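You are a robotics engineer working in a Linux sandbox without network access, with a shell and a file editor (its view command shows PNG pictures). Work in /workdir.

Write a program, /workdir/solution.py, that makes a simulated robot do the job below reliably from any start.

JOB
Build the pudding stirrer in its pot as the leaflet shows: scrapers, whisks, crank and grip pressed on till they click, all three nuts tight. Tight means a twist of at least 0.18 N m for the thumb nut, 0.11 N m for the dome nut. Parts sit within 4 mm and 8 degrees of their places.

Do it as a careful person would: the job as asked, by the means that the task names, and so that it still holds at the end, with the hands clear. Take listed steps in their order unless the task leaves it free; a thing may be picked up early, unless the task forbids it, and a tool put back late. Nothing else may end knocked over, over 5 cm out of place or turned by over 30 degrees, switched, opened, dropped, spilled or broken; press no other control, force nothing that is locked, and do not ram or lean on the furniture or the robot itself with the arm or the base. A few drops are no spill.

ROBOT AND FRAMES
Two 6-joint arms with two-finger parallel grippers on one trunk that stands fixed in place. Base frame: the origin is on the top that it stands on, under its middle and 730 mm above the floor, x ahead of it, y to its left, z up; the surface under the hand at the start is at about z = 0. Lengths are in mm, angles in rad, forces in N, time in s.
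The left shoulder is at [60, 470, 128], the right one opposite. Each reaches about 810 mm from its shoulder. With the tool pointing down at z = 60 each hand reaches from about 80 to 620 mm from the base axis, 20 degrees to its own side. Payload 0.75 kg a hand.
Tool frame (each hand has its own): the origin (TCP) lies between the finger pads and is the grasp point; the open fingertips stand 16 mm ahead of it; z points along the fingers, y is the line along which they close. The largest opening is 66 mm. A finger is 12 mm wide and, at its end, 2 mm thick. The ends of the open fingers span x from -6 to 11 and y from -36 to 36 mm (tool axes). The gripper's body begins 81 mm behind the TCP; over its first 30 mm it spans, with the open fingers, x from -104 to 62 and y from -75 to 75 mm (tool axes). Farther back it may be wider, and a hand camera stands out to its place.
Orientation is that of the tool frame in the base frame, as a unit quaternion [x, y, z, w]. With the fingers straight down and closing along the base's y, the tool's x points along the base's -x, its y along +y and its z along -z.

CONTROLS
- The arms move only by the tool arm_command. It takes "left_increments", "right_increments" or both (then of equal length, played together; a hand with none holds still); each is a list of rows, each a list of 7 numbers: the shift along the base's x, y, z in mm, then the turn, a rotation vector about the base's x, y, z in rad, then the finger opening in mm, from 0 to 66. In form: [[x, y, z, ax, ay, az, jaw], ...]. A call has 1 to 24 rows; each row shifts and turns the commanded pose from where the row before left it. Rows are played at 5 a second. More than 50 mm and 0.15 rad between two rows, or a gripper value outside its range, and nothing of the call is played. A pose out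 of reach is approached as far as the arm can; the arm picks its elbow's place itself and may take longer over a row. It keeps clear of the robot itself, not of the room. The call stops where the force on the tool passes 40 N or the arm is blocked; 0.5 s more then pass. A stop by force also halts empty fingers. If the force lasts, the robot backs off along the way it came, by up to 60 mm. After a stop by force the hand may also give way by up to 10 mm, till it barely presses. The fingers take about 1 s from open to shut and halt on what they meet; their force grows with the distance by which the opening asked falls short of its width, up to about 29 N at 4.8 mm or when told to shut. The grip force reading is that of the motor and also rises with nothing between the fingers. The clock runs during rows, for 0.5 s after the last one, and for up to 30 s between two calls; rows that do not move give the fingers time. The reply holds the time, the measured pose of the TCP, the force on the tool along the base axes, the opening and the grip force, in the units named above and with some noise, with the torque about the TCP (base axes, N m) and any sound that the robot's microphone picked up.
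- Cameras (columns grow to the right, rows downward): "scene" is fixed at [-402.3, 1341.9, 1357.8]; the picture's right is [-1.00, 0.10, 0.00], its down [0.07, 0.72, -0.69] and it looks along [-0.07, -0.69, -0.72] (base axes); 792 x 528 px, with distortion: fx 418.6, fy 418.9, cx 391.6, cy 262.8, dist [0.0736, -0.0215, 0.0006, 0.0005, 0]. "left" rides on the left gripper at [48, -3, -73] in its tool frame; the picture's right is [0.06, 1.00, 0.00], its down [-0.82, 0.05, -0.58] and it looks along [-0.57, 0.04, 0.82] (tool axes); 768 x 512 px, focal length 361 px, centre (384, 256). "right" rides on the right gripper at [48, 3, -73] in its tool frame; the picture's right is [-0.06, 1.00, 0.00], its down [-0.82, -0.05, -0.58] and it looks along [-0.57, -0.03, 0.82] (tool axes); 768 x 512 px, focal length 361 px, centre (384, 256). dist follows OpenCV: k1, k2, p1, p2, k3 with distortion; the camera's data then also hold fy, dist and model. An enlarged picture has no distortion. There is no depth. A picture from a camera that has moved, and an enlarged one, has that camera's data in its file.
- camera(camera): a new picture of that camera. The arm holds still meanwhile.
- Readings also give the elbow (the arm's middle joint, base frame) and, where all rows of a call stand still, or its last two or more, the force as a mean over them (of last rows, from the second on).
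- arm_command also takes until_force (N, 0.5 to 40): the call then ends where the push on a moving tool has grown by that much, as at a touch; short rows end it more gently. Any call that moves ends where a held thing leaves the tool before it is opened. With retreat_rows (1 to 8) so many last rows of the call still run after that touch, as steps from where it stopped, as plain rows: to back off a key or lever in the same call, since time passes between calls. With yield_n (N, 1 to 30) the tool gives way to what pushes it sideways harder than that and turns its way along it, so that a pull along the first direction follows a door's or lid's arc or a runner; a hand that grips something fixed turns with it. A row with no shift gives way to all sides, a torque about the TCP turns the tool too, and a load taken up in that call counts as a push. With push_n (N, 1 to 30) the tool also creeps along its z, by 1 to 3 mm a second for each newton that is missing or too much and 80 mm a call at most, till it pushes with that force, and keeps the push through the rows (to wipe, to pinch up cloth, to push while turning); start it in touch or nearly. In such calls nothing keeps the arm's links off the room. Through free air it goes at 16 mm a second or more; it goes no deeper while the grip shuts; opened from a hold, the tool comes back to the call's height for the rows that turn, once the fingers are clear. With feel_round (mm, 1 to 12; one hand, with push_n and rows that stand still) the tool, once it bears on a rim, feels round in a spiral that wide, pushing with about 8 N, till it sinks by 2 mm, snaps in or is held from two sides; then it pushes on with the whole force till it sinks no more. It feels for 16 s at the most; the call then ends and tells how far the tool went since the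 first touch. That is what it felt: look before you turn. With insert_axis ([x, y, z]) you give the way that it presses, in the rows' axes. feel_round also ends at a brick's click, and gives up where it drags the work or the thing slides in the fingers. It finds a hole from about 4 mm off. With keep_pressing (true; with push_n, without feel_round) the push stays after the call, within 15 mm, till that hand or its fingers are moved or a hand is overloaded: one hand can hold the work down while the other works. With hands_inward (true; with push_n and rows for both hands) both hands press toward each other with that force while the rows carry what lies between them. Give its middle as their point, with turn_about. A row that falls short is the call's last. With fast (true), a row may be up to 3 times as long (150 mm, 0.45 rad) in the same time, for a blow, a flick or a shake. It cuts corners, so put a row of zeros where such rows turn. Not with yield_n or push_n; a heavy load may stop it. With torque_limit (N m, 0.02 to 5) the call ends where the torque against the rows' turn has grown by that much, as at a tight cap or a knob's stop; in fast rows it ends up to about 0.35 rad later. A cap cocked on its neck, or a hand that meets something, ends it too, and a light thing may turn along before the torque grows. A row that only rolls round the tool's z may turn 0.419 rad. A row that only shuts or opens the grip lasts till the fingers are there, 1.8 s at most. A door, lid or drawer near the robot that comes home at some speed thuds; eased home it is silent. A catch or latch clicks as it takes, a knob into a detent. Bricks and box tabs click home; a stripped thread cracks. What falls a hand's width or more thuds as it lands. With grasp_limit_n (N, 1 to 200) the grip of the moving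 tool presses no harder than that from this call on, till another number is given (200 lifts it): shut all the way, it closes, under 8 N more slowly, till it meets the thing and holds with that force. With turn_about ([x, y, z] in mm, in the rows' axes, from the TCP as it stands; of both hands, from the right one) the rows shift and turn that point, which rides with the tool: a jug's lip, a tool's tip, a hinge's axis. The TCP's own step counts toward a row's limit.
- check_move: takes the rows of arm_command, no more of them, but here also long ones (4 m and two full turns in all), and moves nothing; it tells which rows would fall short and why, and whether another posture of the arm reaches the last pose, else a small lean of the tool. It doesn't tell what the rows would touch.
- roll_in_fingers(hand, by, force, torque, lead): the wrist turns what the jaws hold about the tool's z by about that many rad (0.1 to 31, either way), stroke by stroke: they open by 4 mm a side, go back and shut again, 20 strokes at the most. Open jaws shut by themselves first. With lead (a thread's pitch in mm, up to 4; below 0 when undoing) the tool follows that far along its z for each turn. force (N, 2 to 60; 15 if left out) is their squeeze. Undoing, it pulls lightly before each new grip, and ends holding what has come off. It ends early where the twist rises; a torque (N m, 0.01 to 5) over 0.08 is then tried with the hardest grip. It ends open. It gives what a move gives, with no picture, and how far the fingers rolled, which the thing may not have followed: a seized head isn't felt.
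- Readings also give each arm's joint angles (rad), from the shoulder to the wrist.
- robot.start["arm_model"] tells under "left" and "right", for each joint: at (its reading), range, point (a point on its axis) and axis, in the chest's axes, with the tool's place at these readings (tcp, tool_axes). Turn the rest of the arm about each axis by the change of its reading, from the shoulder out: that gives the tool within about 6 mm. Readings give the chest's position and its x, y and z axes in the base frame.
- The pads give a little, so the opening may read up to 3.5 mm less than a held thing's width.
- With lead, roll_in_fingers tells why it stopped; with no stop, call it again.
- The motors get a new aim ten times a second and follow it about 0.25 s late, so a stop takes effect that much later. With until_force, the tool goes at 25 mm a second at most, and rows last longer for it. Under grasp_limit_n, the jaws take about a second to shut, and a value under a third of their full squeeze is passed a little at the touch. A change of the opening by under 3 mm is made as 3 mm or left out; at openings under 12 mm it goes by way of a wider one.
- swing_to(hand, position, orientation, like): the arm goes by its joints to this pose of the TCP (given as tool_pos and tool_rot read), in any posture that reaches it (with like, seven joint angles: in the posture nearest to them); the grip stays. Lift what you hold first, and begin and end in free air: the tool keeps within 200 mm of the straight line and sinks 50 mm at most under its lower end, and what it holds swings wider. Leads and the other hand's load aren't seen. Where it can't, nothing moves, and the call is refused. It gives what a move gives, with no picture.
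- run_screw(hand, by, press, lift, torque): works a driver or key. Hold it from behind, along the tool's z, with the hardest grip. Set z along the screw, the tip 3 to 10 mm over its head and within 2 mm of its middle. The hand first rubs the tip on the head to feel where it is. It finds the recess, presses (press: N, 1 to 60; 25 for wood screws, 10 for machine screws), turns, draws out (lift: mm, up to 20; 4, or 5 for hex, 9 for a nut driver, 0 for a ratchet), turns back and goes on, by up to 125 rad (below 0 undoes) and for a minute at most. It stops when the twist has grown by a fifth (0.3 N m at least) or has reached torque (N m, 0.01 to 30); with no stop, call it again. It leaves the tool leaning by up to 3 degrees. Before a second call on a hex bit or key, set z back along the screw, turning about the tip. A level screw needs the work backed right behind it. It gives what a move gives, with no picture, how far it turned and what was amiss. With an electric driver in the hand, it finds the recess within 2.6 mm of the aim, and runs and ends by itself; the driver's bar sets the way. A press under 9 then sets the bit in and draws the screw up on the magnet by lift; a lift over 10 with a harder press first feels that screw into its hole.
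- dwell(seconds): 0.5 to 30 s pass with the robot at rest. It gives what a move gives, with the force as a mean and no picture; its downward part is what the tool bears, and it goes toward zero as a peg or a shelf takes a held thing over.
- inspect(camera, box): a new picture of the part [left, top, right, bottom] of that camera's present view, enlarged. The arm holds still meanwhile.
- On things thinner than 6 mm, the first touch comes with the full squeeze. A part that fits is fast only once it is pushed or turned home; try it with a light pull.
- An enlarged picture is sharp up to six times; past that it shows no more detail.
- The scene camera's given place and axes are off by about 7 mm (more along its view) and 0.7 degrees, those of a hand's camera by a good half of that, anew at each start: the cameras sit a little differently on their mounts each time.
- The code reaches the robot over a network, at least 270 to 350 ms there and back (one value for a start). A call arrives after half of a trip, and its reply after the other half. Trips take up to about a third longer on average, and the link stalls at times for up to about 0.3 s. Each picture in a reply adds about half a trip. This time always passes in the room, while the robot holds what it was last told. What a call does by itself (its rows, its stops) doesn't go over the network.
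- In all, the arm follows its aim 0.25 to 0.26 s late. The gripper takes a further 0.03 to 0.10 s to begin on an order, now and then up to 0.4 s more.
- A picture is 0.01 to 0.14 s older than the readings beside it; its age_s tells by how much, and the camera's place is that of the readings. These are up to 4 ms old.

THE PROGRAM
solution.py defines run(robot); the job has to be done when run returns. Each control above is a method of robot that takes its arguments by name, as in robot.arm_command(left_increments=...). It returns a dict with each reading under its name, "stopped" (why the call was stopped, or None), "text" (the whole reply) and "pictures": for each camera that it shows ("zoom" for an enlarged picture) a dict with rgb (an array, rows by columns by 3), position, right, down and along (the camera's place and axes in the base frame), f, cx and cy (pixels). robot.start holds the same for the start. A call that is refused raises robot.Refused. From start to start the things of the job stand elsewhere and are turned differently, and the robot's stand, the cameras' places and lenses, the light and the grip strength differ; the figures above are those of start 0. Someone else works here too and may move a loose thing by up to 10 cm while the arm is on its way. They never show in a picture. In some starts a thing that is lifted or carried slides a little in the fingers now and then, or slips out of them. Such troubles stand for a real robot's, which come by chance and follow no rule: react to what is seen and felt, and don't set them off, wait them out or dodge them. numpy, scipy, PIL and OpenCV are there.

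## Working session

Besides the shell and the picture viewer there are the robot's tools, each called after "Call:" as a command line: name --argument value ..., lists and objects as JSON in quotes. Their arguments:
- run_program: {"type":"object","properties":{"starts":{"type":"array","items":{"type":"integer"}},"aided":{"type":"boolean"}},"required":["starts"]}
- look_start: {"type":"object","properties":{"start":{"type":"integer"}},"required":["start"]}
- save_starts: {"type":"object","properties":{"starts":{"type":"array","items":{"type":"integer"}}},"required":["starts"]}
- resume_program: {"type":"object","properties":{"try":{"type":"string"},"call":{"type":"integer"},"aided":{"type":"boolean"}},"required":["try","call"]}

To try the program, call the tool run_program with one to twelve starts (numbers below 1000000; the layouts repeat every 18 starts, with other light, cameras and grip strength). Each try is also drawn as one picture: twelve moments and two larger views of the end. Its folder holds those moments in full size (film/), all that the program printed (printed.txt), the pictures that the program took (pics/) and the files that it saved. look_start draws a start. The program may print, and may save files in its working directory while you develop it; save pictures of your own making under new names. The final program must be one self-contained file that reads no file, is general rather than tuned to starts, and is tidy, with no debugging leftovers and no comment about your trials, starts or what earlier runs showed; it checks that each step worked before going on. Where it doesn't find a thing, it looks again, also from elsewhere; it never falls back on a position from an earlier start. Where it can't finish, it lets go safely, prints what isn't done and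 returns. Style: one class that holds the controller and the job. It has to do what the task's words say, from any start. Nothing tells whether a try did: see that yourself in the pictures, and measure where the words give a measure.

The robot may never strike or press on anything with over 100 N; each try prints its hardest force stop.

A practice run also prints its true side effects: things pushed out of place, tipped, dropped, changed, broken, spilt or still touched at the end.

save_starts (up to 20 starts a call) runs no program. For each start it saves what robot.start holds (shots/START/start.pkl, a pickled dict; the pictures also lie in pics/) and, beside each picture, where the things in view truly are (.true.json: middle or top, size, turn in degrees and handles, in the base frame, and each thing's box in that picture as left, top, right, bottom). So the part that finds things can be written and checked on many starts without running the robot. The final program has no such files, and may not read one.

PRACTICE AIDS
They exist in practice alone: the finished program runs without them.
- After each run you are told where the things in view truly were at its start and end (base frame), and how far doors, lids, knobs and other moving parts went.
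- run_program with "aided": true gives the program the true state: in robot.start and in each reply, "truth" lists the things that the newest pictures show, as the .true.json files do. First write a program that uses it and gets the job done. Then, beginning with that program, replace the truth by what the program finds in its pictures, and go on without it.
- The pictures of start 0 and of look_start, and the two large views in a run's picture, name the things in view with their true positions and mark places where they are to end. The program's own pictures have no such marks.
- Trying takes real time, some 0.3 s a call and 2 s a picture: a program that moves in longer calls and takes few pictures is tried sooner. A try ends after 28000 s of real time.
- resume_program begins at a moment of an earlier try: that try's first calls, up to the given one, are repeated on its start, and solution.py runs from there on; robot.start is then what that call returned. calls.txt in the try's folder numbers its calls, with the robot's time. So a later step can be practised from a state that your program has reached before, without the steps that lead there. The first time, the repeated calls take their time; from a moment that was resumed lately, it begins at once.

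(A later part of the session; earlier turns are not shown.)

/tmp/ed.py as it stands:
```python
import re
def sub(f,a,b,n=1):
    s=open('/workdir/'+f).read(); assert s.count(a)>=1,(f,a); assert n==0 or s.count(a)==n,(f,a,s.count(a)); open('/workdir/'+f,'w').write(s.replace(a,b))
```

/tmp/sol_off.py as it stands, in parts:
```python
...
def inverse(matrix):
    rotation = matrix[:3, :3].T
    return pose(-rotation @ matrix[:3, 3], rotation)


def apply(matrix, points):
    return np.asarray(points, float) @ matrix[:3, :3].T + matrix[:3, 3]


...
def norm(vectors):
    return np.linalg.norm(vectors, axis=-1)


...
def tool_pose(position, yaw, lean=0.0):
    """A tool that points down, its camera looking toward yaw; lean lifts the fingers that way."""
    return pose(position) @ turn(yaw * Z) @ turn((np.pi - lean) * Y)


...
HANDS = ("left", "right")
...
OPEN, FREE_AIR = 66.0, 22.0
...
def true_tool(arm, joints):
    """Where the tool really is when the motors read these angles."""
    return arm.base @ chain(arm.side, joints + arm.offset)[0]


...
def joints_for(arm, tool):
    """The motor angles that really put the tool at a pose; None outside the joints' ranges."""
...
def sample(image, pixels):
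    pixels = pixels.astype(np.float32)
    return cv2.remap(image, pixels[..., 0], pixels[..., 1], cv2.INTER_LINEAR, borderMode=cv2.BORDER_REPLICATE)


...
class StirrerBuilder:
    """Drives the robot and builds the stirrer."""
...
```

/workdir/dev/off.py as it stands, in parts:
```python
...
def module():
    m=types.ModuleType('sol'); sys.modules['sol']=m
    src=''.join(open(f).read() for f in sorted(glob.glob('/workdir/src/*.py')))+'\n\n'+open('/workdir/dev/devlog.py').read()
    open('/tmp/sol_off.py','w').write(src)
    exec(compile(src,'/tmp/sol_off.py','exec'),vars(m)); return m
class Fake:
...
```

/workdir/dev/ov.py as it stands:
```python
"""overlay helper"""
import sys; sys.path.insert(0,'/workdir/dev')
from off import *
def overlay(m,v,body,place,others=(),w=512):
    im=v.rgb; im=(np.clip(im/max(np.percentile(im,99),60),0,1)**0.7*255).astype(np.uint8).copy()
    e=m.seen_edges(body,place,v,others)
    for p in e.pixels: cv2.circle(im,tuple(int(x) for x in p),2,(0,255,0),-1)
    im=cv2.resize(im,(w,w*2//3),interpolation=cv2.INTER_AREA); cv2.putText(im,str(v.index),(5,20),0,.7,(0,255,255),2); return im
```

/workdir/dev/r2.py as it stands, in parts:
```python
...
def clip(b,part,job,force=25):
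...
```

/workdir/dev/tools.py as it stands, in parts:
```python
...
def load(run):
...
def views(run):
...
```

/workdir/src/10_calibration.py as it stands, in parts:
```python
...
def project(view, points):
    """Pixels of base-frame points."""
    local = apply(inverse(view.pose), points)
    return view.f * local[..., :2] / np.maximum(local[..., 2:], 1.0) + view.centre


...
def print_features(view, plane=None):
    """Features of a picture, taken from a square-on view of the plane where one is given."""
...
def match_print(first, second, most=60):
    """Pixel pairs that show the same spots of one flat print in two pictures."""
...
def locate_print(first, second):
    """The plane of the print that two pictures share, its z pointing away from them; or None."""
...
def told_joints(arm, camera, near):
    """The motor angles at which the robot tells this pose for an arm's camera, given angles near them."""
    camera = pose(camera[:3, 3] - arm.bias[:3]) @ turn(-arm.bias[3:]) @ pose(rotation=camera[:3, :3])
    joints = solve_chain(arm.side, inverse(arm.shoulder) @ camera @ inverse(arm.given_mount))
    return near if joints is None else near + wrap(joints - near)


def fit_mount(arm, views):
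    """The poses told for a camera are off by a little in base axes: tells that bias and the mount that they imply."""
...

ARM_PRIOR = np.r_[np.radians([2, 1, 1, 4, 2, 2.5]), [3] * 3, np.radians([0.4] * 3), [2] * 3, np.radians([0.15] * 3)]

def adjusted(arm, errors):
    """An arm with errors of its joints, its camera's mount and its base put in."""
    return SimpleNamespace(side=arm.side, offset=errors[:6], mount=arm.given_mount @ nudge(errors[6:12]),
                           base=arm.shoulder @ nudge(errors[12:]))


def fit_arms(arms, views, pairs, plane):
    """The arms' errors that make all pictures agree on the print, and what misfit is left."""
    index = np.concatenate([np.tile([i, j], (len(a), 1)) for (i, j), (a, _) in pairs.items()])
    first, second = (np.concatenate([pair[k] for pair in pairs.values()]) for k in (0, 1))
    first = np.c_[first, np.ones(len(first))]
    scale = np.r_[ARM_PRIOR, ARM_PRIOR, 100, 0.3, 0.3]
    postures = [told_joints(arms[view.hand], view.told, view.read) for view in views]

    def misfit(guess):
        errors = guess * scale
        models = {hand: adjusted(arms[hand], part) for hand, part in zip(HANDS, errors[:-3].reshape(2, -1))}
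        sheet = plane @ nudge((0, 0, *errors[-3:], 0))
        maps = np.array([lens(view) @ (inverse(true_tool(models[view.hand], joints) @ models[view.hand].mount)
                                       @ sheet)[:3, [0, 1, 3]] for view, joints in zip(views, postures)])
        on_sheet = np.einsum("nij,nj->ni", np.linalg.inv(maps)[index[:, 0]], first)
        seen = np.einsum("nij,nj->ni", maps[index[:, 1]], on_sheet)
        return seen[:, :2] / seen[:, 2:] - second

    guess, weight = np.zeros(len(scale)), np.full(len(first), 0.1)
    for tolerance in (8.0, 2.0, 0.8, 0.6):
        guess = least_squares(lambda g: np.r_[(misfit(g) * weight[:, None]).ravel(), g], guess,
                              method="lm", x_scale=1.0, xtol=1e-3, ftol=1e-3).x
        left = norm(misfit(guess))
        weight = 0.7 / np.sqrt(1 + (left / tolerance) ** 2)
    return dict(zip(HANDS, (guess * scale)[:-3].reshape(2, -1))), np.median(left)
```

```bash
cd /workdir && ls /tmp/f*.py /tmp/cal_* ; cat /tmp/f1.py; cat dev/devlog.py; cat dev/full.py; cat dev/sumrun.sh
```

```text
/tmp/cal_045_start146.pkl
/tmp/cal_045_start202.pkl
/tmp/cal_045_start207.pkl
/tmp/cal_045_start7.pkl
/tmp/f.py
/tmp/f2.py
/tmp/flip.py
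/tmp/fz.py
import pickle, time, sys, traceback, base64, zlib
import ctypes, os
    for _n in ('scipy_openblas_set_num_threads64_','scipy_openblas_set_num_threads','openblas_set_num_threads'):
        try: getattr(ctypes.CDLL(_l),_n)(1)
        except (AttributeError,OSError): pass
cv2.setNumThreads(1)
np.set_printoptions(precision=2,suppress=True,linewidth=200)
class Log:
    def __init__(s,robot):
        s._r=robot; s.start=robot.start; s.Refused=robot.Refused; s._f=open('log.pkl','wb'); s.tag=''; s.n=0; s.npic=0; s.T={}; s.truth=None; s._put('start',{},robot.start)
    def _put(s,n,kw,r):
        q={k:v for k,v in r.items() if k!='pictures'}
        q['pictures']={c:{a:b for a,b in p.items() if a!='rgb'} for c,p in r.get('pictures',{}).items()}
        if r.get('truth'): s.truth=r['truth']
        if n!='start': s.npic+=len(q['pictures'])
        pickle.dump((n,kw,q,s.tag),s._f); s._f.flush()
    def __getattr__(s,n):
        def call(**kw):
            r=getattr(s._r,n)(**kw); s.n+=1; s._put(n,kw,r); return r
        return call
def brief(x):
    if isinstance(x,Part): return x.kind
    if isinstance(x,np.ndarray) and x.shape==(4,4): return 'T'+str(np.round(x[:3,3],1)).replace('  ',' ')
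    if isinstance(x,(float,np.floating)): return '%.2f'%x
    if isinstance(x,(str,int,bool,np.bool_)) or x is None: return str(x)
    if isinstance(x,np.ndarray) and x.size<7: return str(x)
    if isinstance(x,tuple) and len(x)<5: return '('+','.join(map(brief,x))+')'
    return '.'
def traced(name,extra=None):
    def f(s,*a,**k):
        t=time.process_time(); r=getattr(StirrerBuilder,name)(s,*a,**k)
        s.note('  '+name,*map(brief,a),'->',brief(r),extra(s,a,r) if extra else '','%.0fs'%(time.process_time()-t) if time.process_time()-t>8 else '')
        return r
    return f
def heard(s): return [l[:75] for l in s.reply['text'].splitlines() if l.startswith(('the','heard','stopped'))]
def relpos(s,a,r): return f"{(s.tool(a[0])@s.arms[a[0]].hold-a[1])[:3,3]} {heard(s)}"
def lean(T): return '%.0f'%np.degrees(angle_between(T[:3,2],-Z))
_fit=fit_shape; DEV=None; _loose=fit_loose; _cand=candidates
def quiet(f):
    def g(*a,**k):
        if not DEV: return f(*a,**k)
        v=DEV.verbose; DEV.verbose=False
        try: return f(*a,**k)
        finally: DEV.verbose=v
    return g
fit_loose=quiet(_loose);
_closely=quiet(fit_closely)
def fit_closely(kind,place,views,*a):
    p,sc=_closely(kind,place,views,*a); b=BODIES[kind]
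    if DEV and DEV.verbose: DEV.note('    close',kind,[v.index for v in views],'%.2f'%sc,'at',p[:3,3],'d',apply(p,b.middle)-apply(place,b.middle),'col %.2f'%colour_score(kind,p,views),'tilt %.1f yaw %.1f'%(np.degrees(angle_between(p[:3,2],Z)),np.degrees(heading(p[:3,0]))))
    return p,sc
pass; candidates=quiet(_cand)
def fit_shape(body,place,views,others=(),reach=3.0,play=LOOSE,axes=None):
    p,sc=_fit(body,place,views,others,reach,play,axes)
    if DEV and DEV.verbose:
        k=[n for n,b in BODIES.items() if b is body] or ['group']; A=np.eye(3) if axes is None else axes[:3,:3]
        DEV.note('    fit',k[0],[v.index for v in views],'%.2f'%sc,'at',p[:3,3],'d',(apply(p,body.middle)-apply(place,body.middle))@A,'r',np.round(np.degrees(rotation_between(place,p)@A),1),'tilt %.1f yaw %.1f'%(np.degrees(angle_between(p[:3,2],Z)),np.degrees(heading(p[:3,0]))))
    return p,sc
class Dev(StirrerBuilder):
    verbose=True
    def __init__(s,robot):
        global DEV
        s._v=open('views.pkl','wb'); s._out=open('out.txt','w'); DEV=s; s.n0=0
        log=Log(robot)
        if globals().get('BLOB'): log.start=dict(log.start,pictures={h:dict(position=[0,0,0],right=[1,0,0],down=[0,1,0],along=[0,0,1]) for h in HANDS})
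        super().__init__(log)
    def photograph(s,hand,box=None):
        v=super().photograph(hand,box); v.index=s.robot.npic-1; v.call=s.robot.n; v.tag=s.robot.tag
        pickle.dump({**{k:x for k,x in vars(v).items() if k not in('rgb','fingers')},'grips':[(round(a.width),f[1]) for a,f in zip(s.arms.values(),v.fingers)],'truth':s.robot.truth},s._v); s._v.flush()
        return v
    def note(s,*text):
        if isinstance(text[0],Exception): text=('TROUBLE',*text,[f.name for f in traceback.extract_tb(text[0].__traceback__) if f.name!='f'][1:])
        print(f"[{s.robot.n+s.n0} {s.reply['clock']:.0f}s]",*text,file=s._out,flush=True)
    choose_grasp=traced('choose_grasp',lambda s,a,r:'lean '+lean(r[1]))
    take_hold=traced('take_hold',lambda s,a,r:f'w {s.arms[a[0]].width} span {span_between(a[1].kind,s.arms[a[0]].hold):.1f}')
    clip_on=traced('clip_on',lambda s,a,r:f'{s.clicked} {relpos(s,(a[0],a[2]),r)}'); settle=traced('settle'); lower=traced('lower',relpos); feel_home=traced('feel_home',relpos)
    plan_hand_over=traced('plan_hand_over'); set_down=traced('set_down'); fetch=traced('fetch',lambda s,a,r:'lean '+lean(s.arms[r[0]].hold))
    sits_right=traced('sits_right',lambda s,a,r:str((inverse(a[1])@a[0].place)[:3,3])); press_home=traced('press_home'); plan_pot=traced('plan_pot')
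    search=traced('search'); pull_tight=traced('pull_tight'); draw_back=traced('draw_back')
    def roll(s,hand,angle,*a,**k):
        r=super().roll(hand,angle,*a,**k)
        if angle>0 and not k.get('fast'): s.note('  roll',hand,'%.2f'%angle,r,'tw %.2f j6 %.2f'%(s.twist(hand),s.arms[hand].joints[5]),s.tool(hand)[:3,3],heard(s))
        return r
    def push(s,hand):
        p=s.tool(hand)[:3,3]; o=s.order; F=[]
        def order(h,rows,**k): r=o(h,rows,**k); F.append((s.arms[h].force.round().tolist(),(s.tool(h)[:3,3]-p).round(1).tolist())); return r
        s.order=order
        try: super().push(hand)
        finally: del s.order; s.note('  push',hand,s.clicked,F)
    def wind(s,hand,wound):
        a=s.arms[hand].axis; T=s.tool(hand); super().wind(hand,wound); s.note('  wind',hand,wound,'drift',(s.tool(hand)-T)[:3,3],(s.tool(hand)-T)[:2,2]*1000,'axis change',(s.arms[hand].axis-a)*1000)
    def true(s,name):
        return [t for t in s.robot.truth or [] if NAMES.get(t['name'])==name]
    def dump_cal(s):
        for h,a in s.arms.items():
            s.note(h,'bias',a.bias*[1,1,1,1000,1000,1000],'given',a.given_mount[:3,3],'off',np.degrees(a.offset),'mount',a.mount[:3,3],np.degrees(rotation_between(a.given_mount,a.mount)),'base',a.base[:3,3],np.degrees(rotation_between(np.eye(4),a.base)))
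NAMES={'stirring pot':'pot','stirrer paddle':'paddle','half lid':'lid','wooden bridge':'bridge','shaft bush':'bush','pot scraper':'scraper','whisk cage':'whisk','thumb nut':'thumb nut','stirrer crank':'crank','dome nut':'dome nut','wooden grip':'grip'}
def true_guesses(t):
    k=NAMES[t['name']]; b=BODIES[k]
    return [pose(t['centre'])@turn(np.radians(t['yaw'])*Z)@turn(np.radians(t['tilt']*sg)*X)@pose(-b.middle) for sg in ((1,-1) if 3<t['tilt']<177 else (1,))]
def true_fixtures(b):
    y0,plane=b.y0,b.plane
    b.supports=[(shape(block(2000,3000,-50,0),spacing=100),pose()),(shape(block(260,310,0,10),spacing=3),shift(363,y0+295)),(shape(block(280,310,0,10),spacing=3),shift(363,y0-305))]
    b.fixtures=[(shape(block(440,330,0,30),spacing=5),plane),(WALL_BEHIND_LEAFLET,shift(627))]+[(shape(lathe((100,0),(100,25)),lathe((65,0),(65,150)),spacing=5),shift(*a.base[:2,3])) for a in b.arms.values()]+[(shape(lathe((52,0),(52,110)),lathe((25,0),(25,330),at=(-35,0)),spacing=5),shift(20,5))]
def state(b):
    ix=lambda p:None if p is None else b.parts.index(p)
    return {'arms':{h:dict(vars(a),held=ix(a.held)) for h,a in b.arms.items()},'parts':[dict(vars(p),base=ix(p.base)) for p in b.parts],
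        'extra':{k:v for k,v in vars(b).items() if k not in('arms','parts','robot','_v','_out','reply','fixtures','supports','stands','n0')},
        'boards':[(next(k for k,x in BODIES.items() if x is o),p) for o,p in b.supports[1:]],'leaflet':b.fixtures[0][1],'stands':[p for _,p in b.stands]}
def checkpoint(b,name):
    pickle.dump(state(b),open(f'ck_{name}.pkl','wb')); b.note('CHECKPOINT',name,'call',b.robot.n+b.n0)
def restore(b,st):
    b.parts=[Part(p['kind'],p['place']) for p in st['parts']]; ob=lambda i:None if i is None else b.parts[i]
    for q,p in zip(b.parts,st['parts']): vars(q).update(p,base=ob(p['base']))
    for h,a in st['arms'].items(): vars(b.arms[h]).update(a,held=ob(a['held']))
    vars(b).update(st['extra'])
    if 'leaflet' not in st: return true_fixtures(b)
    b.supports=[(TABLE,pose())]+[(BODIES[k],p) for k,p in st['boards']]; b.stands=[(BULKS['bridge'],p) for p in st['stands']]
    b.fixtures=[(LEAFLET,st['leaflet']),(WALL_BEHIND_LEAFLET,shift(st['leaflet'][0,3])),(TRUNK,pose())]+[(ARM_FOOT,shift(*a.shoulder[:2,3])) for a in b.arms.values()]
def start(robot,cls=None):
    b=Dev(robot)
    if BLOB: restore(b,pickle.loads(zlib.decompress(base64.b64decode(BLOB)))); b.n0=N0; return b
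    plane=b.calibrate(); b.dump_cal(); b.robot.tag='full'; b.verbose=False; t=time.time(); b.survey(plane); b.verbose=True; b.robot.tag=''; b.step=0
    T=[t for t in robot.start.get('truth') or [] if t['name'] in NAMES]
    b.note('SURVEY %.0fs'%(time.time()-t),os.environ.get('OPENBLAS_NUM_THREADS'),[(p.kind,*apply(p.place,BODIES[p.kind].middle).round().astype(int).tolist(),int(np.degrees(angle_between(p.place[:3,2],Z))),int(min([norm((apply(p.place,BODIES[p.kind].middle)-t['centre'])[:2]) for t in T if NAMES[t['name']]==p.kind]+[999]))) for p in b.parts]); return b
def truth_report(b):
    b.robot.camera(camera='scene')
    b.note('TRUTH',[(NAMES[t['name']],*[int(c) for c in t['centre']],int(t['yaw']),t['tilt']) for t in b.robot.truth or [] if t['name'] in NAMES and t['centre'][2]>35 or 'pot' in t['name']])
def run_steps(b,until=99):
    try:
        for k,(name,step) in enumerate(b.steps()):
            if k<b.step or k>until: continue
            checkpoint(b,f's{k}'); t=time.time(); b.note('=== STEP',k,name); step(); b.step=k+1; b.note('done %.0fs real, cpu %.0f'%(time.time()-t,time.process_time()))
    except Exception: b.note(traceback.format_exc())
    b.draw_back(keep=False)
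    truth_report(b)
def run(robot):
    run_steps(start(robot))
#!/bin/bash
for r in "$@"; do echo "## $r"; grep -E "TROUBLE|=== STEP|^\[.*done|search|Trouble|Error" $r/out.txt | awk '/=== STEP/{printf "%s%s:%s ", "", $5,$6; s=$1; next} /done .*real/{sub(/\[/,"",$1); sub(/\[/,"",s); printf "(%d) ", $1-s; next} {printf "\n   %s\n", substr($0,1,230)}'; echo; donecat: /tmp/f1.py: No such file or directory
```

```bash
cd /workdir && cat src/20_shapes.py src/25_parts.py
```

```text
# ---------------------------------------------------------------- shapes

def circle(radius, height, at=(0, 0), count=None):
    angles = np.linspace(0, 2 * np.pi, count or int(np.clip(4 * radius, 16, 96)), endpoint=False)
    return np.c_[at[0] + radius * np.cos(angles), at[1] + radius * np.sin(angles), np.full(len(angles), height)]


def oblong(length, width, height, corner=0.0, at=(0, 0)):
    """The outline of a level rectangle, with rounded corners where a radius is given."""
    arc = np.linspace(0, np.pi / 2, 5) if corner else [0.0]
    return np.array([np.array([at[0] + x * (length / 2 - corner), at[1] + y * (width / 2 - corner), height])
                     + corner * level(angle + quarter * np.pi / 2)
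                     for quarter, (x, y) in enumerate(((1, 1), (-1, 1), (-1, -1), (1, -1))) for angle in arc])


def solid(*rings, drawn=True):
    """A convex solid from level outlines, lowest first: its planes, and its edges with their two faces."""
    rings = np.array(rings, float)
    following = np.roll(rings, -1, 1)
    sides = unit(np.cross((following - rings)[:-1] + (following - rings)[1:], rings[1:] - rings[:-1]))
    faces = np.concatenate([np.broadcast_to(-Z, sides[:1].shape), sides, np.broadcast_to(Z, sides[:1].shape)])
    edges = np.concatenate([np.stack([rings, following, faces[:-1], faces[1:]], 2),
                            np.stack([rings[:-1], rings[1:], np.roll(sides, 1, 1), sides], 2)]).reshape(-1, 4, 3)
    normals = np.vstack([-Z, Z, sides.reshape(-1, 3)])
    planes = np.c_[normals, (normals @ rings.reshape(-1, 3).T).max(1)]
    return SimpleNamespace(planes=[planes], edges=edges if drawn else edges[:0], corners=rings.reshape(-1, 3))


def lathe(*profile, at=(0, 0), drawn=True):
    """A round solid from pairs of radius and height."""
    count = len(circle(max(radius for radius, _ in profile), 0))
    return solid(*[circle(radius, height, at, count) for radius, height in profile], drawn=drawn)


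def block(length, width, low, high, corner=0.0, at=(0, 0), bevel=0.0, drawn=True):
    """A box; with a bevel, its upper and lower edges are rounded."""
    steps = [(bevel * (1 - np.sin(angle)), bevel * (1 - np.cos(angle))) for angle in np.linspace(0, np.pi / 2, 5)]
    steps = steps if bevel else [(0, 0)]
    levels = [(inset, low + rise) for inset, rise in steps] + [(inset, high - rise) for inset, rise in steps[::-1]]
    return solid(*[oblong(length - 2 * inset, width - 2 * inset, height, corner and max(corner - inset, 0.05), at)
                   for inset, height in levels], drawn=drawn)


def mark(outline, normal):
    """A closed line on a face, such as the mouth of a hole."""
    outline = np.array(outline, float)
    normals = np.broadcast_to(normal, outline.shape)
    return SimpleNamespace(planes=[], corners=outline,
                           edges=np.stack([outline, np.roll(outline, -1, 0), normals, normals], 1))


def shape(*pieces, spacing=1.5):
    """Solids and marks joined into one body, with points spread along all edges."""
    edges = np.concatenate([piece.edges for piece in pieces])
    lengths = norm(edges[:, 1] - edges[:, 0])
    counts = np.maximum(np.round(lengths / spacing), 1).astype(int)
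    owner = np.repeat(np.arange(len(edges)), counts)
    share = (np.arange(len(owner)) - (np.cumsum(counts) - counts)[owner] + 0.5) / counts[owner]
    start, end, normals = edges[owner, 0], edges[owner, 1], edges[owner, 2:]
    bend = (normals[:, 0] * normals[:, 1]).sum(1)
    planes = [planes for piece in pieces for planes in piece.planes]
    corners = np.vstack([piece.corners for piece in pieces])
    middle, points = (corners.min(0) + corners.max(0)) / 2, start + share[:, None] * (end - start)
    hull = points[np.unique(np.round(points / (2 * spacing)), axis=0, return_index=True)[1]]
    return SimpleNamespace(points=points, tangents=unit(end - start), normals=normals, hull=hull,
                           low=corners.min(0), high=corners.max(0),
                           lengths=(lengths / counts)[owner], sharp=(bend < 0.89) | (bend > 1 - 1e-9),
                           planes=np.vstack(planes), firsts=np.cumsum([0] + [len(each) for each in planes[:-1]]),
                           corners=corners, middle=middle, radius=norm(corners - middle).max(),
                           edges=edges, owner=owner, share=share)


def moved(body, place):
    """A body as a piece of a larger shape, in which it lies at this place."""
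    rotation = place[:3, :3].T
    normals = body.planes[:, :3] @ rotation
    planes = np.c_[normals, body.planes[:, 3] + normals @ place[:3, 3]]
    return SimpleNamespace(planes=np.split(planes, body.firsts[1:]), corners=apply(place, body.corners),
                           edges=np.concatenate([apply(place, body.edges[:, :2]), body.edges[:, 2:] @ rotation], 1))


def depth_inside(body, points):
    """How deep points, given in the body's own frame, lie inside it; below 0 they are outside."""
    beyond = points @ body.planes[:, :3].T - body.planes[:, 3]
    return -np.maximum.reduceat(beyond, body.firsts, 1).min(1)


def hidden_by(body, points, eye):
    """Which points the body hides from an eye; all in the body's own frame."""
    normals = body.planes[:, :3].astype(np.float32).T
    beyond = points.astype(np.float32) @ normals - (body.planes[:, 3] - 0.05).astype(np.float32)
    slope = (eye - points).astype(np.float32) @ normals
    crossing = -beyond / np.where(np.abs(slope) < 1e-6, np.float32(1e-6), slope)
    enters = np.maximum.reduceat(np.where(slope <= -1e-6, crossing, 0), body.firsts, 1)
    leaves = np.minimum.reduceat(np.where(slope > -1e-6, crossing, 1), body.firsts, 1)
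    return (np.maximum(enters, 0) < np.minimum(leaves, 1)).any(1)


def clearance(body, place, others, enough=30.0):
    """About how far a placed body keeps from other placed bodies; below 0 they overlap."""
    least = enough
    for other, there in others:
        for first, second, into in ((body, other, inverse(there) @ place), (other, body, inverse(place) @ there)):
            points = apply(into, first.hull)
            points = points[((points > second.low - least - 1) & (points < second.high + least + 1)).all(1)]
            if len(points):
                least = min(least, -depth_inside(second, points).max())
    return least


# ---------------------------------------------------------------- the parts, each in its own frame
# The origin lies under the middle of the part's hole or axis, and z is up as it is fitted.

RIM, STUD, TANG, PIN, CRANK_PIN, KNOB, HUB = 80.0, 103.5, 60.0, 46.0, 59.0, 47.5, 13.3
ENDS = (1, -1)
CLICKING, PEGGED = ("scraper", "whisk", "crank", "grip"), ("scraper", "whisk", "thumb nut", "dome nut", "grip")
YAWS, PITCHES = np.arange(24) * np.pi / 12, (0, 0.2, -0.2, 0.45, -0.45)


def peg(radius, low, high, at=(0, 0), chamfer=1.0):
    return lathe((radius, low), (radius, high - chamfer), (radius - chamfer, high), at=at)


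def segment(radius, chord, height):
    angles = np.linspace(np.arcsin(chord / radius), np.pi - np.arcsin(chord / radius), 13)
    return np.c_[radius * np.cos(angles), radius * np.sin(angles), np.full(13, height)]


def pot_pieces():
    yield from (mark(circle(radius, height), Z) for radius, height in ((81.5, RIM), (84.6, RIM), (85.5, 78.7)))
    for first, second in zip(circle(1, 0, count=24), np.roll(circle(1, 0, count=24), -1, 0)):
        stave = np.array([82.5 * first, 84.5 * first, 84.5 * second, 82.5 * second])
        yield solid(stave, stave + 79.5 * Z, drawn=False)
    for end in ENDS:
        yield block(40, 39.5, 75.5, RIM, at=(102 * end, 0))
        yield block(13.4, 47, 68.5, 79.8, 3, (128.7 * end, 0), 2.9)
        yield peg(3, RIM, 103, (STUD * end, 0))


def paddle_pieces():
    yield from (block(153.4, 14, 0, 5), block(14, 153.4, 0, 5), peg(4.9, 70.5, 110.3, chamfer=0.6), peg(4, 110, 122.3))
    yield lathe((7.95, 5), (7.95, 66.5), (7.2, 69), (5.5, 70.5))
    for end in ENDS:
        yield block(14, 3.8, 5, 27, at=(TANG * end, 0))
        yield peg(2.95, 5, 23.5, (0, PIN * end))


WHISK_ENDS = (lathe((8, 0), (8.45, 0.5), (8.45, 20)), peg(7.5, 48, 62, chamfer=2))
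BODIES = {
    "pot": shape(*pot_pieces(), spacing=2.5),
    "paddle": shape(*paddle_pieces(), spacing=2),
    "scraper": shape(block(29.8, 13.3, 0, 24, 2), block(29.8, 13.3, 24, 54.9, 2.05, bevel=2), block(34, 1.8, 2.5, 52.5),
                     mark(oblong(15, 4.8, 0), -Z)),
    "whisk": shape(*WHISK_ENDS, mark(circle(3.5, 20), Z), mark(circle(4.3, 0), -Z)),
    "bridge": shape(block(240, 32, 0, 12, 6), mark(circle(11.1, 12), Z),
                    *[mark(circle(4.3, 12, (STUD * end, 0)), Z) for end in ENDS], spacing=2),
    "bush": shape(lathe((8.65, 0), (9.85, 1.2), (9.85, 11)), lathe((16, 11), (16, 20.6), (15.6, 21)),
                  mark(circle(5.55, 21), Z), mark(circle(5.55, 1), -Z)),
    "thumb nut": shape(lathe((13.3, 0), (13.3, 13.9)), mark(circle(3.3, 13.9), Z), mark(circle(3.3, 0), -Z)),
    "lid": shape(solid(segment(86.3, 18, 5.5), segment(86.3, 18, 7.4)), solid(segment(79, 19, 0), segment(79, 19, 5.5)),
                 lathe((8.3, 7.4), (8.3, 11.2), at=(0, KNOB)), peg(11, 11.2, 23.5, (0, KNOB), 2.1), spacing=2),
    "crank": shape(lathe((12, 0), (12, HUB)), mark(circle(5.4, HUB), Z), block(63, 16, 0, 7.8, 6.5, (36.5, 0), 0.8),
                   peg(4, 7.8, 33.9, (CRANK_PIN, 0), 1.2)),
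    "dome nut": shape(lathe((12.8, 0), (12.8, 13), (11, 17), (7.5, 18.9), (3.5, 19.8), (0.3, 20)),
                      mark(circle(5.3, 0), -Z), mark(circle(4.3, 1), -Z)),
    "grip": shape(lathe((11, 0), (11, 27.2)), lathe((11, 27.2), (13.5, 33.5), (12, 40.8), (5.9, 43.8)),
                  mark(circle(5.3, 0), -Z)),
    "narrow board": shape(block(260, 310, 0, 10, 12), spacing=3),
    "wide board": shape(block(280, 310, 0, 10, 12), spacing=3),
}
BOARDS = ("narrow board", "wide board")


BULKS = dict(BODIES, whisk=shape(*WHISK_ENDS, lathe((8.5, 17), (15, 26), (17.4, 35), (15, 44), (8.5, 52))))
TABLE, LEAFLET = shape(block(2000, 3000, -50, 0), spacing=100), shape(block(440, 330, 0, 30), spacing=5)
WALL_BEHIND_LEAFLET = shape(block(200, 3000, 0, 1000, at=(168, 0)), spacing=100)
ARM_FOOT = shape(lathe((100, 0), (100, 25)), lathe((65, 0), (65, 150)), spacing=5)
TRUNK = shape(lathe((52, 0), (52, 110), at=(20, 5)), lathe((25, 0), (25, 330), at=(-15, 5)), spacing=5)
POT_ROOM = shape(lathe((86, 0), (86, RIM)), block(272, 48, 66, 103), spacing=5)
POT_SHADOW = shape(lathe((86, 0), (86, RIM)), block(272, 48, 0, 103), spacing=5)

# width: between the pads, held from above. top, side, bottom: the height on the part that the pads' middle takes
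# when the fingers come from there. clear: how far over its seat it is carried. entry: how far over its seat it meets
# its peg or rim. symmetry: 0 for a round part.
KINDS = {name: SimpleNamespace(width=width, top=top, side=side, bottom=bottom, clear=clear, entry=entry, symmetry=symmetry)
         for name, width, top, side, bottom, clear, entry, symmetry in (
             ("pot", None, None, None, None, None, None, 2),
             ("paddle", 10, 85, None, None, 105, 79, 2),
             ("scraper", 13, 40, 13, 8, 78, 22, 2),
             ("whisk", 15, 57.5, 9, 8, 78, 18.5, 0),
             ("bridge", 32, 6.5, None, None, 66, 47, 2),
             ("bush", 32, 16.8, 16, 3.5, 62, 46, 0),
             ("thumb nut", 27, 7.5, 7, 6, 35, 11, 0),
             ("lid", 22, 16, None, None, 62, 12, 1),
             ("crank", 24, 7.5, None, None, 45, 25, 1),
             ("dome nut", 26, 7.5, 7, 4, 35, 12, 0),
             ("grip", 27, 33, 9, 6, 48, 26, 0))}

# count: how many there are. tilts: in degrees, at which it can lie. floors: the heights at which it may be found.
# tint: what its red, green and blue are weighed by, so that it comes out at about 1 against its surroundings.
PLAIN, GREY, BLACK, WHITE = (0, 0, 0), (-0.8, 0, 1.3), (-0.7, -1.3, 1.3), (-0.8, 0, 1.5)
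RED, BRASS, BEECH = (1.2, -1.2, 0), (0, 1.6, -1.6), (0, 7.6, -5.9)
LOOKS = {name: SimpleNamespace(count=count, tilts=tilts, floors=floors, tint=np.float32(tint))
         for name, count, tilts, floors, tint in (
             ("narrow board", 1, [0], [0], PLAIN),
             ("wide board", 1, [0], [0], PLAIN),
             ("pot", 1, [0], [0], PLAIN),
             ("paddle", 1, [0], [0, 10], GREY),
             ("bridge", 1, [0], [0, 10, 18], PLAIN),
             ("lid", 2, [0], [0, 10], PLAIN),
             ("crank", 1, [0], [0, 10], GREY),
             ("scraper", 2, [0, 90, 180], [0, 10], RED),
             ("thumb nut", 2, [0, 90], [0, 10], BRASS),
             ("bush", 1, [0, 90, 180], [0, 10], WHITE),
             ("dome nut", 1, [0, 90, 180], [0, 10], BLACK),
             ("whisk", 2, [0, 90, 108], [0, 10], BLACK),
             ("grip", 1, [0, 86], [0, 10], BEECH))}


def holds(kind, way, pitch=0.0, height=None):
    """Tool poses on a part, in its frame, with the fingers coming from its top, side or bottom."""
    sizes = KINDS[kind]
    if getattr(sizes, way) is None:
        return []
    pad = (0, KNOB * (kind == "lid"), height or getattr(sizes, way))
    if kind in ("scraper", "bridge", "crank"):
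        yaws = YAWS[::6] if way == "side" else YAWS[::12]
    else:
        yaws = YAWS
    leans = {"top": [0], "side": [np.pi / 2, -np.pi / 2], "bottom": [np.pi]}[way]
    on_tool = PAD * (0, 0, 1) if way == "top" and kind.endswith("nut") else PAD
    return [tool_pose(pad, yaw, lean + pitch) @ pose(-on_tool) for yaw in yaws for lean in leans]


def turned(kind, seats):
    """Seats, each in all the turns that look alike for this kind of part."""
    count = KINDS[kind].symmetry or 16
    return [seat @ turn(2 * np.pi * k / count * Z) for seat in seats for k in range(count)]


def squeezed(kind, hold):
    """A part's pose on the tool once the pads have turned it square to them and drawn it to their middle."""
    if kind in ("scraper", "bridge"):
        face = max(hold[:3, :2].T, key=lambda axis: abs(axis[1]))
        hold = about(PAD, swing(face, np.sign(face[1]) * Y)) @ hold
    else:
        hold = about(PAD, swing(hold[:3, 2], hold[:3, 2] * (1, 0, 1))) @ hold
    return shift(y=-apply(hold, (0, KNOB * (kind == "lid"), 0))[1]) @ hold


def span_between(kind, hold, depth=18.0):
    """How wide a part is between the pads, down to some depth, given its pose on the tool."""
    points = apply(hold, BULKS[kind].points)
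    near = (np.abs(points - (PAD[0], 0, depth - 16)) < (9, OPEN / 2, 16)).all(1)
    return 2 * np.abs(points[near, 1]).max() if near.any() else 0.0


# ---------------------------------------------------------------- the gripper, in the tool's frame

PAD, TIP, PAD_GIVE = np.array([4.5, 0.0, 11.0]), np.array([5.5, 0.0, 16.0]), 1.3
NUT_DEPTH = 19.5
FINGER = ((-72, -20, 20, 7.5, 28), (-50, -28.5, 29.5, 6.9, 28), (-20, -16, 19, 3.8, 21), (0, -7, 13, 1.7, 10.5),
          (16, 0, 10, 0, 2))


@lru_cache(maxsize=None)
def fingers(opening):
    """The two fingers and their rail."""
    pair = [solid(*[oblong(x1 - x0, y1 - y0, z, at=((x0 + x1) / 2, end * (opening + y0 + y1) / 2))
                    for z, x0, x1, y0, y1 in FINGER]) for end in ENDS]
    return shape(*pair, block(42, 152, -102, -72))


HOUSING = shape(block(70, 152, -103, -90), block(42, 20, -93, -71, at=(41, 0)), block(80, 66, -235, -100, at=(-5, 0)),
                solid(oblong(76, 56, -137, at=(-75, 0)), oblong(76, 56, -112, at=(-75, 0)), oblong(14, 56, -92, at=(-99, 0))),
                spacing=3)
ROLLING_HAND = shape(lathe((56, -72), (56, -50), (22, 16)), lathe((84, -103), (84, -71)), lathe((118, -137), (118, -92)),
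                     lathe((58, -235), (58, -137)), spacing=4)
ARM_LINK = shape(block(70, 80, -30, FOREARM), spacing=8)
```

```bash
cd /workdir && cat /tmp/f.py; ls runs | tr '\n' ' '; df -h /workdir /tmp | head
```

```text
import sys; sys.path.insert(0,'/workdir/dev')
from ov import *
m=module(); out=[]
for run in sorted(glob.glob('runs/045_start*')):
    V={v.index:v for v in views(run)[:26]}; st=pickle.load(open(run+'/ck_s0.pkl','rb'))
    for h,ids in (('left',range(2,14)),('right',range(14,26))):
        G=[]
        for i in ids:
            t=cv2.GaussianBlur(np.log(V[i].rgb.astype(np.float32)+20),(0,0),.8); G.append(np.sqrt((cv2.Sobel(t,-1,1,0)**2+cv2.Sobel(t,-1,0,1)**2).sum(2)))
        out.append((run,h,np.percentile(G,25,axis=0).astype(np.float32),st['arms'][h]['mount'],V[ids[0]].f,V[ids[0]].centre))
pickle.dump(out,open('/tmp/fing.pkl','wb'))
ims=[]
for run,h,E,M,f,c in out[:4]:
    ims.append(cv2.resize((np.clip(E[130:330,120:660]/1.0,0,1)*255).astype(np.uint8),None,fx=2.8,fy=2.8,interpolation=cv2.INTER_CUBIC))
Image.fromarray(np.vstack(ims[:2])).save('pics/m1.png')
002_start1 003_start0 004_start0 005_start0 006_start0 007_start4 007_start9 008_start9 009_start4 009_start9 010_start9 011_start0 012_start10 013_start3 014_start4 015_start4 016_start4 017_start4 018_start4 019_start4 020_start4 021_start4 022_start4 023_start4 024_start4 025_start4 026_start4 027_start4 028_start4 029_start4 030_start4 031_start4 032_start4 033_start4 034_start4 035_start0 035_start1 035_start2 035_start3 035_start4 035_start5 035_start6 035_start7 035_start8 036_start19 036_start27 036_start28 036_start29 036_start30 036_start31 036_start32 036_start33 036_start34 036_start35 037_start0 037_start1 037_start2 037_start3 037_start5 037_start6 037_start7 037_start8 038_start0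 038_start1 038_start2 038_start3 038_start5 038_start6 039_start10 039_start11 039_start2 039_start5 039_start6 039_start7 039_start8 039_start9 040_start11 041_start11 042_start12 042_start13 042_start14 042_start15 042_start5 042_start6 042_start7 042_start8 043_start108 043_start12 043_start127 043_start14 043_start146 043_start16 043_start17 043_start7 044_start17 045_start146 045_start198 045_start199 045_start201 045_start202 045_start207 045_start209 045_start7 046_start202 046_start207 Filesystem      Size  Used Avail Use% Mounted on
/dev/vda        252G   10G   72G  13% /
/dev/vda        252G   10G   72G  13% /
```

```bash
cd /workdir && cat > /tmp/e1.py <<'EOF'
import sys; sys.path.insert(0,'/tmp')
from ed import sub
sub('src/10_calibration.py','''ARM_PRIOR = ''','''FINGER_LINES = np.array([[(8.62, 16.58), (-1.58, 16.66)], [(-1.58, 16.66), (-13.62, -15.95)],
                         [(8.62, 16.58), (17.95, -32.23)], [(2.21, -1.09), (-5.96, -23.28)],
                         [(2.21, -1.09), (7.42, -28.12)]])


def see_fingers(arm, views):
    """Where the tool's origin is in its camera's axes, by the edges of the open fingers, which all pictures share."""
    x, z = np.linspace(FINGER_LINES[:, 0], FINGER_LINES[:, 1], 30)[2:-2].reshape(-1, 2).T
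    lines = np.vstack([np.c_[x, end * (OPEN / 2 + 0.105 * (16 - z)), z] for end in (1, -1)])
    slopes = [np.hypot(norm(cv2.Sobel(tones, -1, 1, 0)), norm(cv2.Sobel(tones, -1, 0, 1)))
              for tones in map(prepared, views)]
    shared = np.percentile(slopes, 25, axis=0).clip(max=1.5).astype(np.float32)
    camera, origin = SimpleNamespace(pose=arm.given_mount, f=views[0].f, centre=views[0].centre), np.zeros(3)
    for step, blur in ((1.2, 2.5), (0.12, 1.0)):
        guesses = origin + step * np.array(list(product(range(-11, 12), repeat=3)))
        scores = sample(cv2.GaussianBlur(shared, (0, 0), blur), project(camera, lines + guesses[:, None])).mean(1)
        origin = guesses[scores.argmax()]
    return apply(inverse(arm.given_mount), origin)


ARM_PRIOR = ''')
sub('src/10_calibration.py','''    """The arms' errors that make all pictures agree on the print, and what misfit is left."""
''','''    """The arms' errors that make all pictures agree on the print and the fingers, and what misfit is left."""
''')
sub('src/10_calibration.py','''    postures = [told_joints(arms[view.hand], view.told, view.read) for view in views]

    def misfit(guess):
        errors = guess * scale
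        models = {hand: adjusted(arms[hand], part) for hand, part in zip(HANDS, errors[:-3].reshape(2, -1))}
''','''    postures = [told_joints(arms[view.hand], view.told, view.read) for view in views]
    origins = {hand: see_fingers(arms[hand], [view for view in views if view.hand == hand]) for hand in HANDS}

    def misfit(guess):
        errors = guess * scale
        models = {hand: adjusted(arms[hand], part) for hand, part in zip(HANDS, errors[:-3].reshape(2, -1))}
''')
sub('src/10_calibration.py','''        return seen[:, :2] / seen[:, 2:] - second

    guess, weight = np.zeros(len(scale)), np.full(len(first), 0.1)
    for tolerance in (8.0, 2.0, 0.8, 0.6):
        guess = least_squares(lambda g: np.r_[(misfit(g) * weight[:, None]).ravel(), g], guess,
                              method="lm", x_scale=1.0, xtol=1e-3, ftol=1e-3).x
        left = norm(misfit(guess))
''','''        return seen[:, :2] / seen[:, 2:] - second, [apply(models[hand].mount, origins[hand]) for hand in HANDS]

    def weighed(guess):
        on_print, at_fingers = misfit(guess)
        return np.r_[(on_print * weight[:, None]).ravel(), np.ravel(at_fingers) / 0.03, guess]

    guess, weight = np.zeros(len(scale)), np.full(len(first), 0.1)
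    for tolerance in (8.0, 2.0, 0.8, 0.6):
        guess = least_squares(weighed, guess, method="lm", x_scale=1.0, xtol=1e-3, ftol=1e-3).x
        left = norm(misfit(guess)[0])
''')
EOF
python3 /tmp/e1.py && cat > /tmp/c1.py <<'EOF'
import sys,time; sys.path.insert(0,'/workdir/dev')
from off import *
m=module(); np.set_printoptions(precision=2,suppress=True,linewidth=200)
for run in sys.argv[1:]:
    L,_=load(run); b=m.StirrerBuilder(Fake(L[0][2])); V=views(run)[:26]
    plane=m.locate_print(*V[:2]); V=V[2:]
    for h,a in b.arms.items(): a.bias,a.given_mount=m.fit_mount(a,[v for v in V if v.hand==h])
    F=[m.print_features(v,plane) for v in V]
    pairs={(i,j):m.match_print(F[i],F[j]) for i,j in m.combinations(range(24),2) if j-i in (1,2,4,7,11,16)}
    pairs={k:p for k,p in pairs.items() if len(p[0])}
    t=time.time(); err,res=m.fit_arms(b.arms,V,pairs,plane); st=pickle.load(open(run+'/ck_s0.pkl','rb'))
    print(run,'%.3f'%res,'%.0fs'%(time.time()-t),[l.strip()[-8:] for l in open(run+'/out.txt') if 'calibrated' in l])
    for h in m.HANDS:
        A=m.adjusted(b.arms[h],err[h]); O=types.SimpleNamespace(**st['arms'][h])
        j=m.joints_for(O,m.tool_pose((300,200*O.side,20),-O.side*.8))
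        print('  ',h,'mount change',(A.mount-O.mount)[:3,3],'off',np.degrees(A.offset-O.offset),'tool',(m.true_tool(A,j)-m.true_tool(O,j))[:3,3],'cam',(m.true_tool(A,j)@A.mount-m.true_tool(O,j)@O.mount)[:3,3])
EOF
python3 /tmp/c1.py runs/045_start*
```

```text
runs/045_start146 0.391 3s [' 0.38 px']
   left mount change [-0.06  0.1   0.03] off [-0.02 -0.   -0.    0.    0.   -0.  ] tool [ 0.05 -0.33 -1.14] cam [-0.07 -0.41 -1.23]
   right mount change [-0.77 -0.4  -0.33] off [-0.03  0.01  0.   -0.    0.01 -0.05] tool [ 0.06  0.2  -1.49] cam [ 0.72  0.39 -1.28]
runs/045_start198 0.325 3s [' 0.28 px']
   left mount change [ 0.24 -0.13  0.56] off [-0.   -0.04 -0.   -0.    0.01  0.01] tool [0.17 0.12 0.2 ] cam [ 0.21  0.2  -0.2 ]
   right mount change [0.12 0.01 0.85] off [ 0.01 -0.06  0.06  0.01 -0.02  0.  ] tool [-0.09 -0.21  0.78] cam [ 0.19 -0.25  0.14]
runs/045_start199 0.288 3s [' 0.28 px']
   left mount change [ 0.27  0.33 -0.04] off [-0.   -0.01 -0.    0.   -0.   -0.03] tool [-0.03 -0.14  1.81] cam [-0.11 -0.18  1.98]
   right mount change [ 0.49 -0.13  0.1 ] off [-0.    0.    0.   -0.   -0.   -0.02] tool [-0.03 -0.19 -1.  ] cam [-0.43 -1.16 -1.42]
runs/045_start201 0.409 3s [' 0.34 px']
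   left mount change [0.31 0.17 0.54] off [ 0.01 -0.04  0.03 -0.   -0.01 -0.04] tool [ 0.   -0.28 -0.3 ] cam [ 0.27 -0.13 -0.57]
   right mount change [ 0.38 -0.69 -0.97] off [-0.04  0.06 -0.03 -0.01  0.02 -0.07] tool [ 0.29  0.05 -1.81] cam [ 0.94 -0.97 -0.75]
runs/045_start202 0.631 3s [' 0.59 px']
   left mount change [ 0.07  0.22 -0.03] off [ 0.02 -0.    0.01 -0.   -0.   -0.01] tool [ 0.08  0.52 -3.82] cam [ 0.67  0.97 -3.65]
   right mount change [-1.12  1.68 -0.9 ] off [ 0.06 -0.   -0.    0.02 -0.01  0.21] tool [-0.19 -0.08 -2.15] cam [-0.16  2.26 -0.89]
runs/045_start207 0.615 3s [' 0.63 px']
   left mount change [-0.73 -0.79 -2.25] off [-0.04  0.13 -0.02  0.01  0.06  0.04] tool [ 0.    0.17 -3.6 ] cam [-0.12 -0.74 -1.46]
   right mount change [-0.38 -0.03 -0.51] off [ 0.07  0.04 -0.02 -0.    0.    0.01] tool [-0.38  0.68 -1.78] cam [-0.12  1.07 -1.23]
runs/045_start209 0.323 3s [' 0.31 px']
   left mount change [ 0.09 -0.06  0.65] off [ 0.01 -0.04  0.01 -0.01 -0.01  0.  ] tool [0.08 0.02 1.74] cam [ 0.38 -0.17  1.39]
   right mount change [ 0.12 -0.06  0.22] off [ 0.   -0.01  0.   -0.   -0.   -0.01] tool [ 0.14 -0.21  0.44] cam [ 0.53 -0.56  0.31]
runs/045_start7 0.445 3s [' 0.41 px']
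   left mount change [ 0.22 -0.27  0.4 ] off [ 0.02 -0.02  0.02  0.   -0.01  0.04] tool [-0.09  0.41 -1.61] cam [-0.33  0.15 -1.87]
   right mount change [0.54 0.39 0.93] off [ 0.03 -0.06  0.06  0.   -0.03  0.05] tool [-0.25 -0.53 -2.19] cam [-0.81 -0.81 -3.15]
```

```bash
cd /workdir && cat > /tmp/s1.py <<'EOF'
import sys,re; sys.path.insert(0,'/workdir/dev')
from off import *
for run in sorted(glob.glob('runs/045_start*'))+sorted(glob.glob('runs/043_start*')):
    L,_=load(run); F=[]; step=''
    for l in open(run+'/out.txt'):
        g=re.match(r'\[(\d+) \d+s\]\s+=== STEP (.*)',l)
        if g: step=g[2]
        g=re.match(r'\[(\d+) \d+s\]\s+settle (\w+) T\[([^\]]*)\]',l)
        if g:
            r=L[int(g[1])][2]
            if g[2]+'_wrist_force' in r: F.append((r[g[2]+'_wrist_force'][2],int(g[1]),step,np.array(g[3].split(),float).round().tolist()))
    f=np.array([x[0] for x in F]); print(run,len(f),np.percentile(f,[5,25,50,75,95]),[x for x in F if x[0]>11])
EOF
python3 /tmp/s1.py
```

```text
runs/045_start146 55 [2.11 2.8  3.2  3.6  4.  ] []
runs/045_start198 53 [1.24 2.2  2.9  3.5  4.1 ] []
runs/045_start199 56 [1.95 2.7  3.1  3.5  4.15] []
runs/045_start201 58 [1.1  2.52 3.   3.4  4.14] []
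runs/045_start202 69 [1.48 2.3  3.   3.5  4.1 ] []
runs/045_start207 12 [ 0.62  1.85  2.8   3.2  10.4 ] [(18.1, 252, '3 scraper', [235.0, 489.0, 21.0])]
runs/045_start209 57 [1.02 2.6  3.   3.6  4.12] []
runs/045_start7 54 [1.5  2.6  3.15 3.5  4.2 ] []
runs/043_start108 61 [0.8 2.5 3.1 3.6 4.3] []
runs/043_start12 55 [0.54 2.5  3.   3.4  4.03] []
runs/043_start127 55 [1.65 2.6  3.2  3.5  4.03] []
runs/043_start14 57 [1.28 2.4  3.2  3.5  4.18] [(11.4, 521, '7 bush', [177.0, 11.0, 125.0])]
runs/043_start146 29 [1.84 2.8  3.1  3.5  4.3 ] []
runs/043_start16 61 [1.6 2.5 3.1 3.6 4. ] []
runs/043_start17 57 [1.08 2.5  3.1  3.5  4.06] []
runs/043_start7 36 [2.05 2.88 3.35 3.62 4.28] []
```

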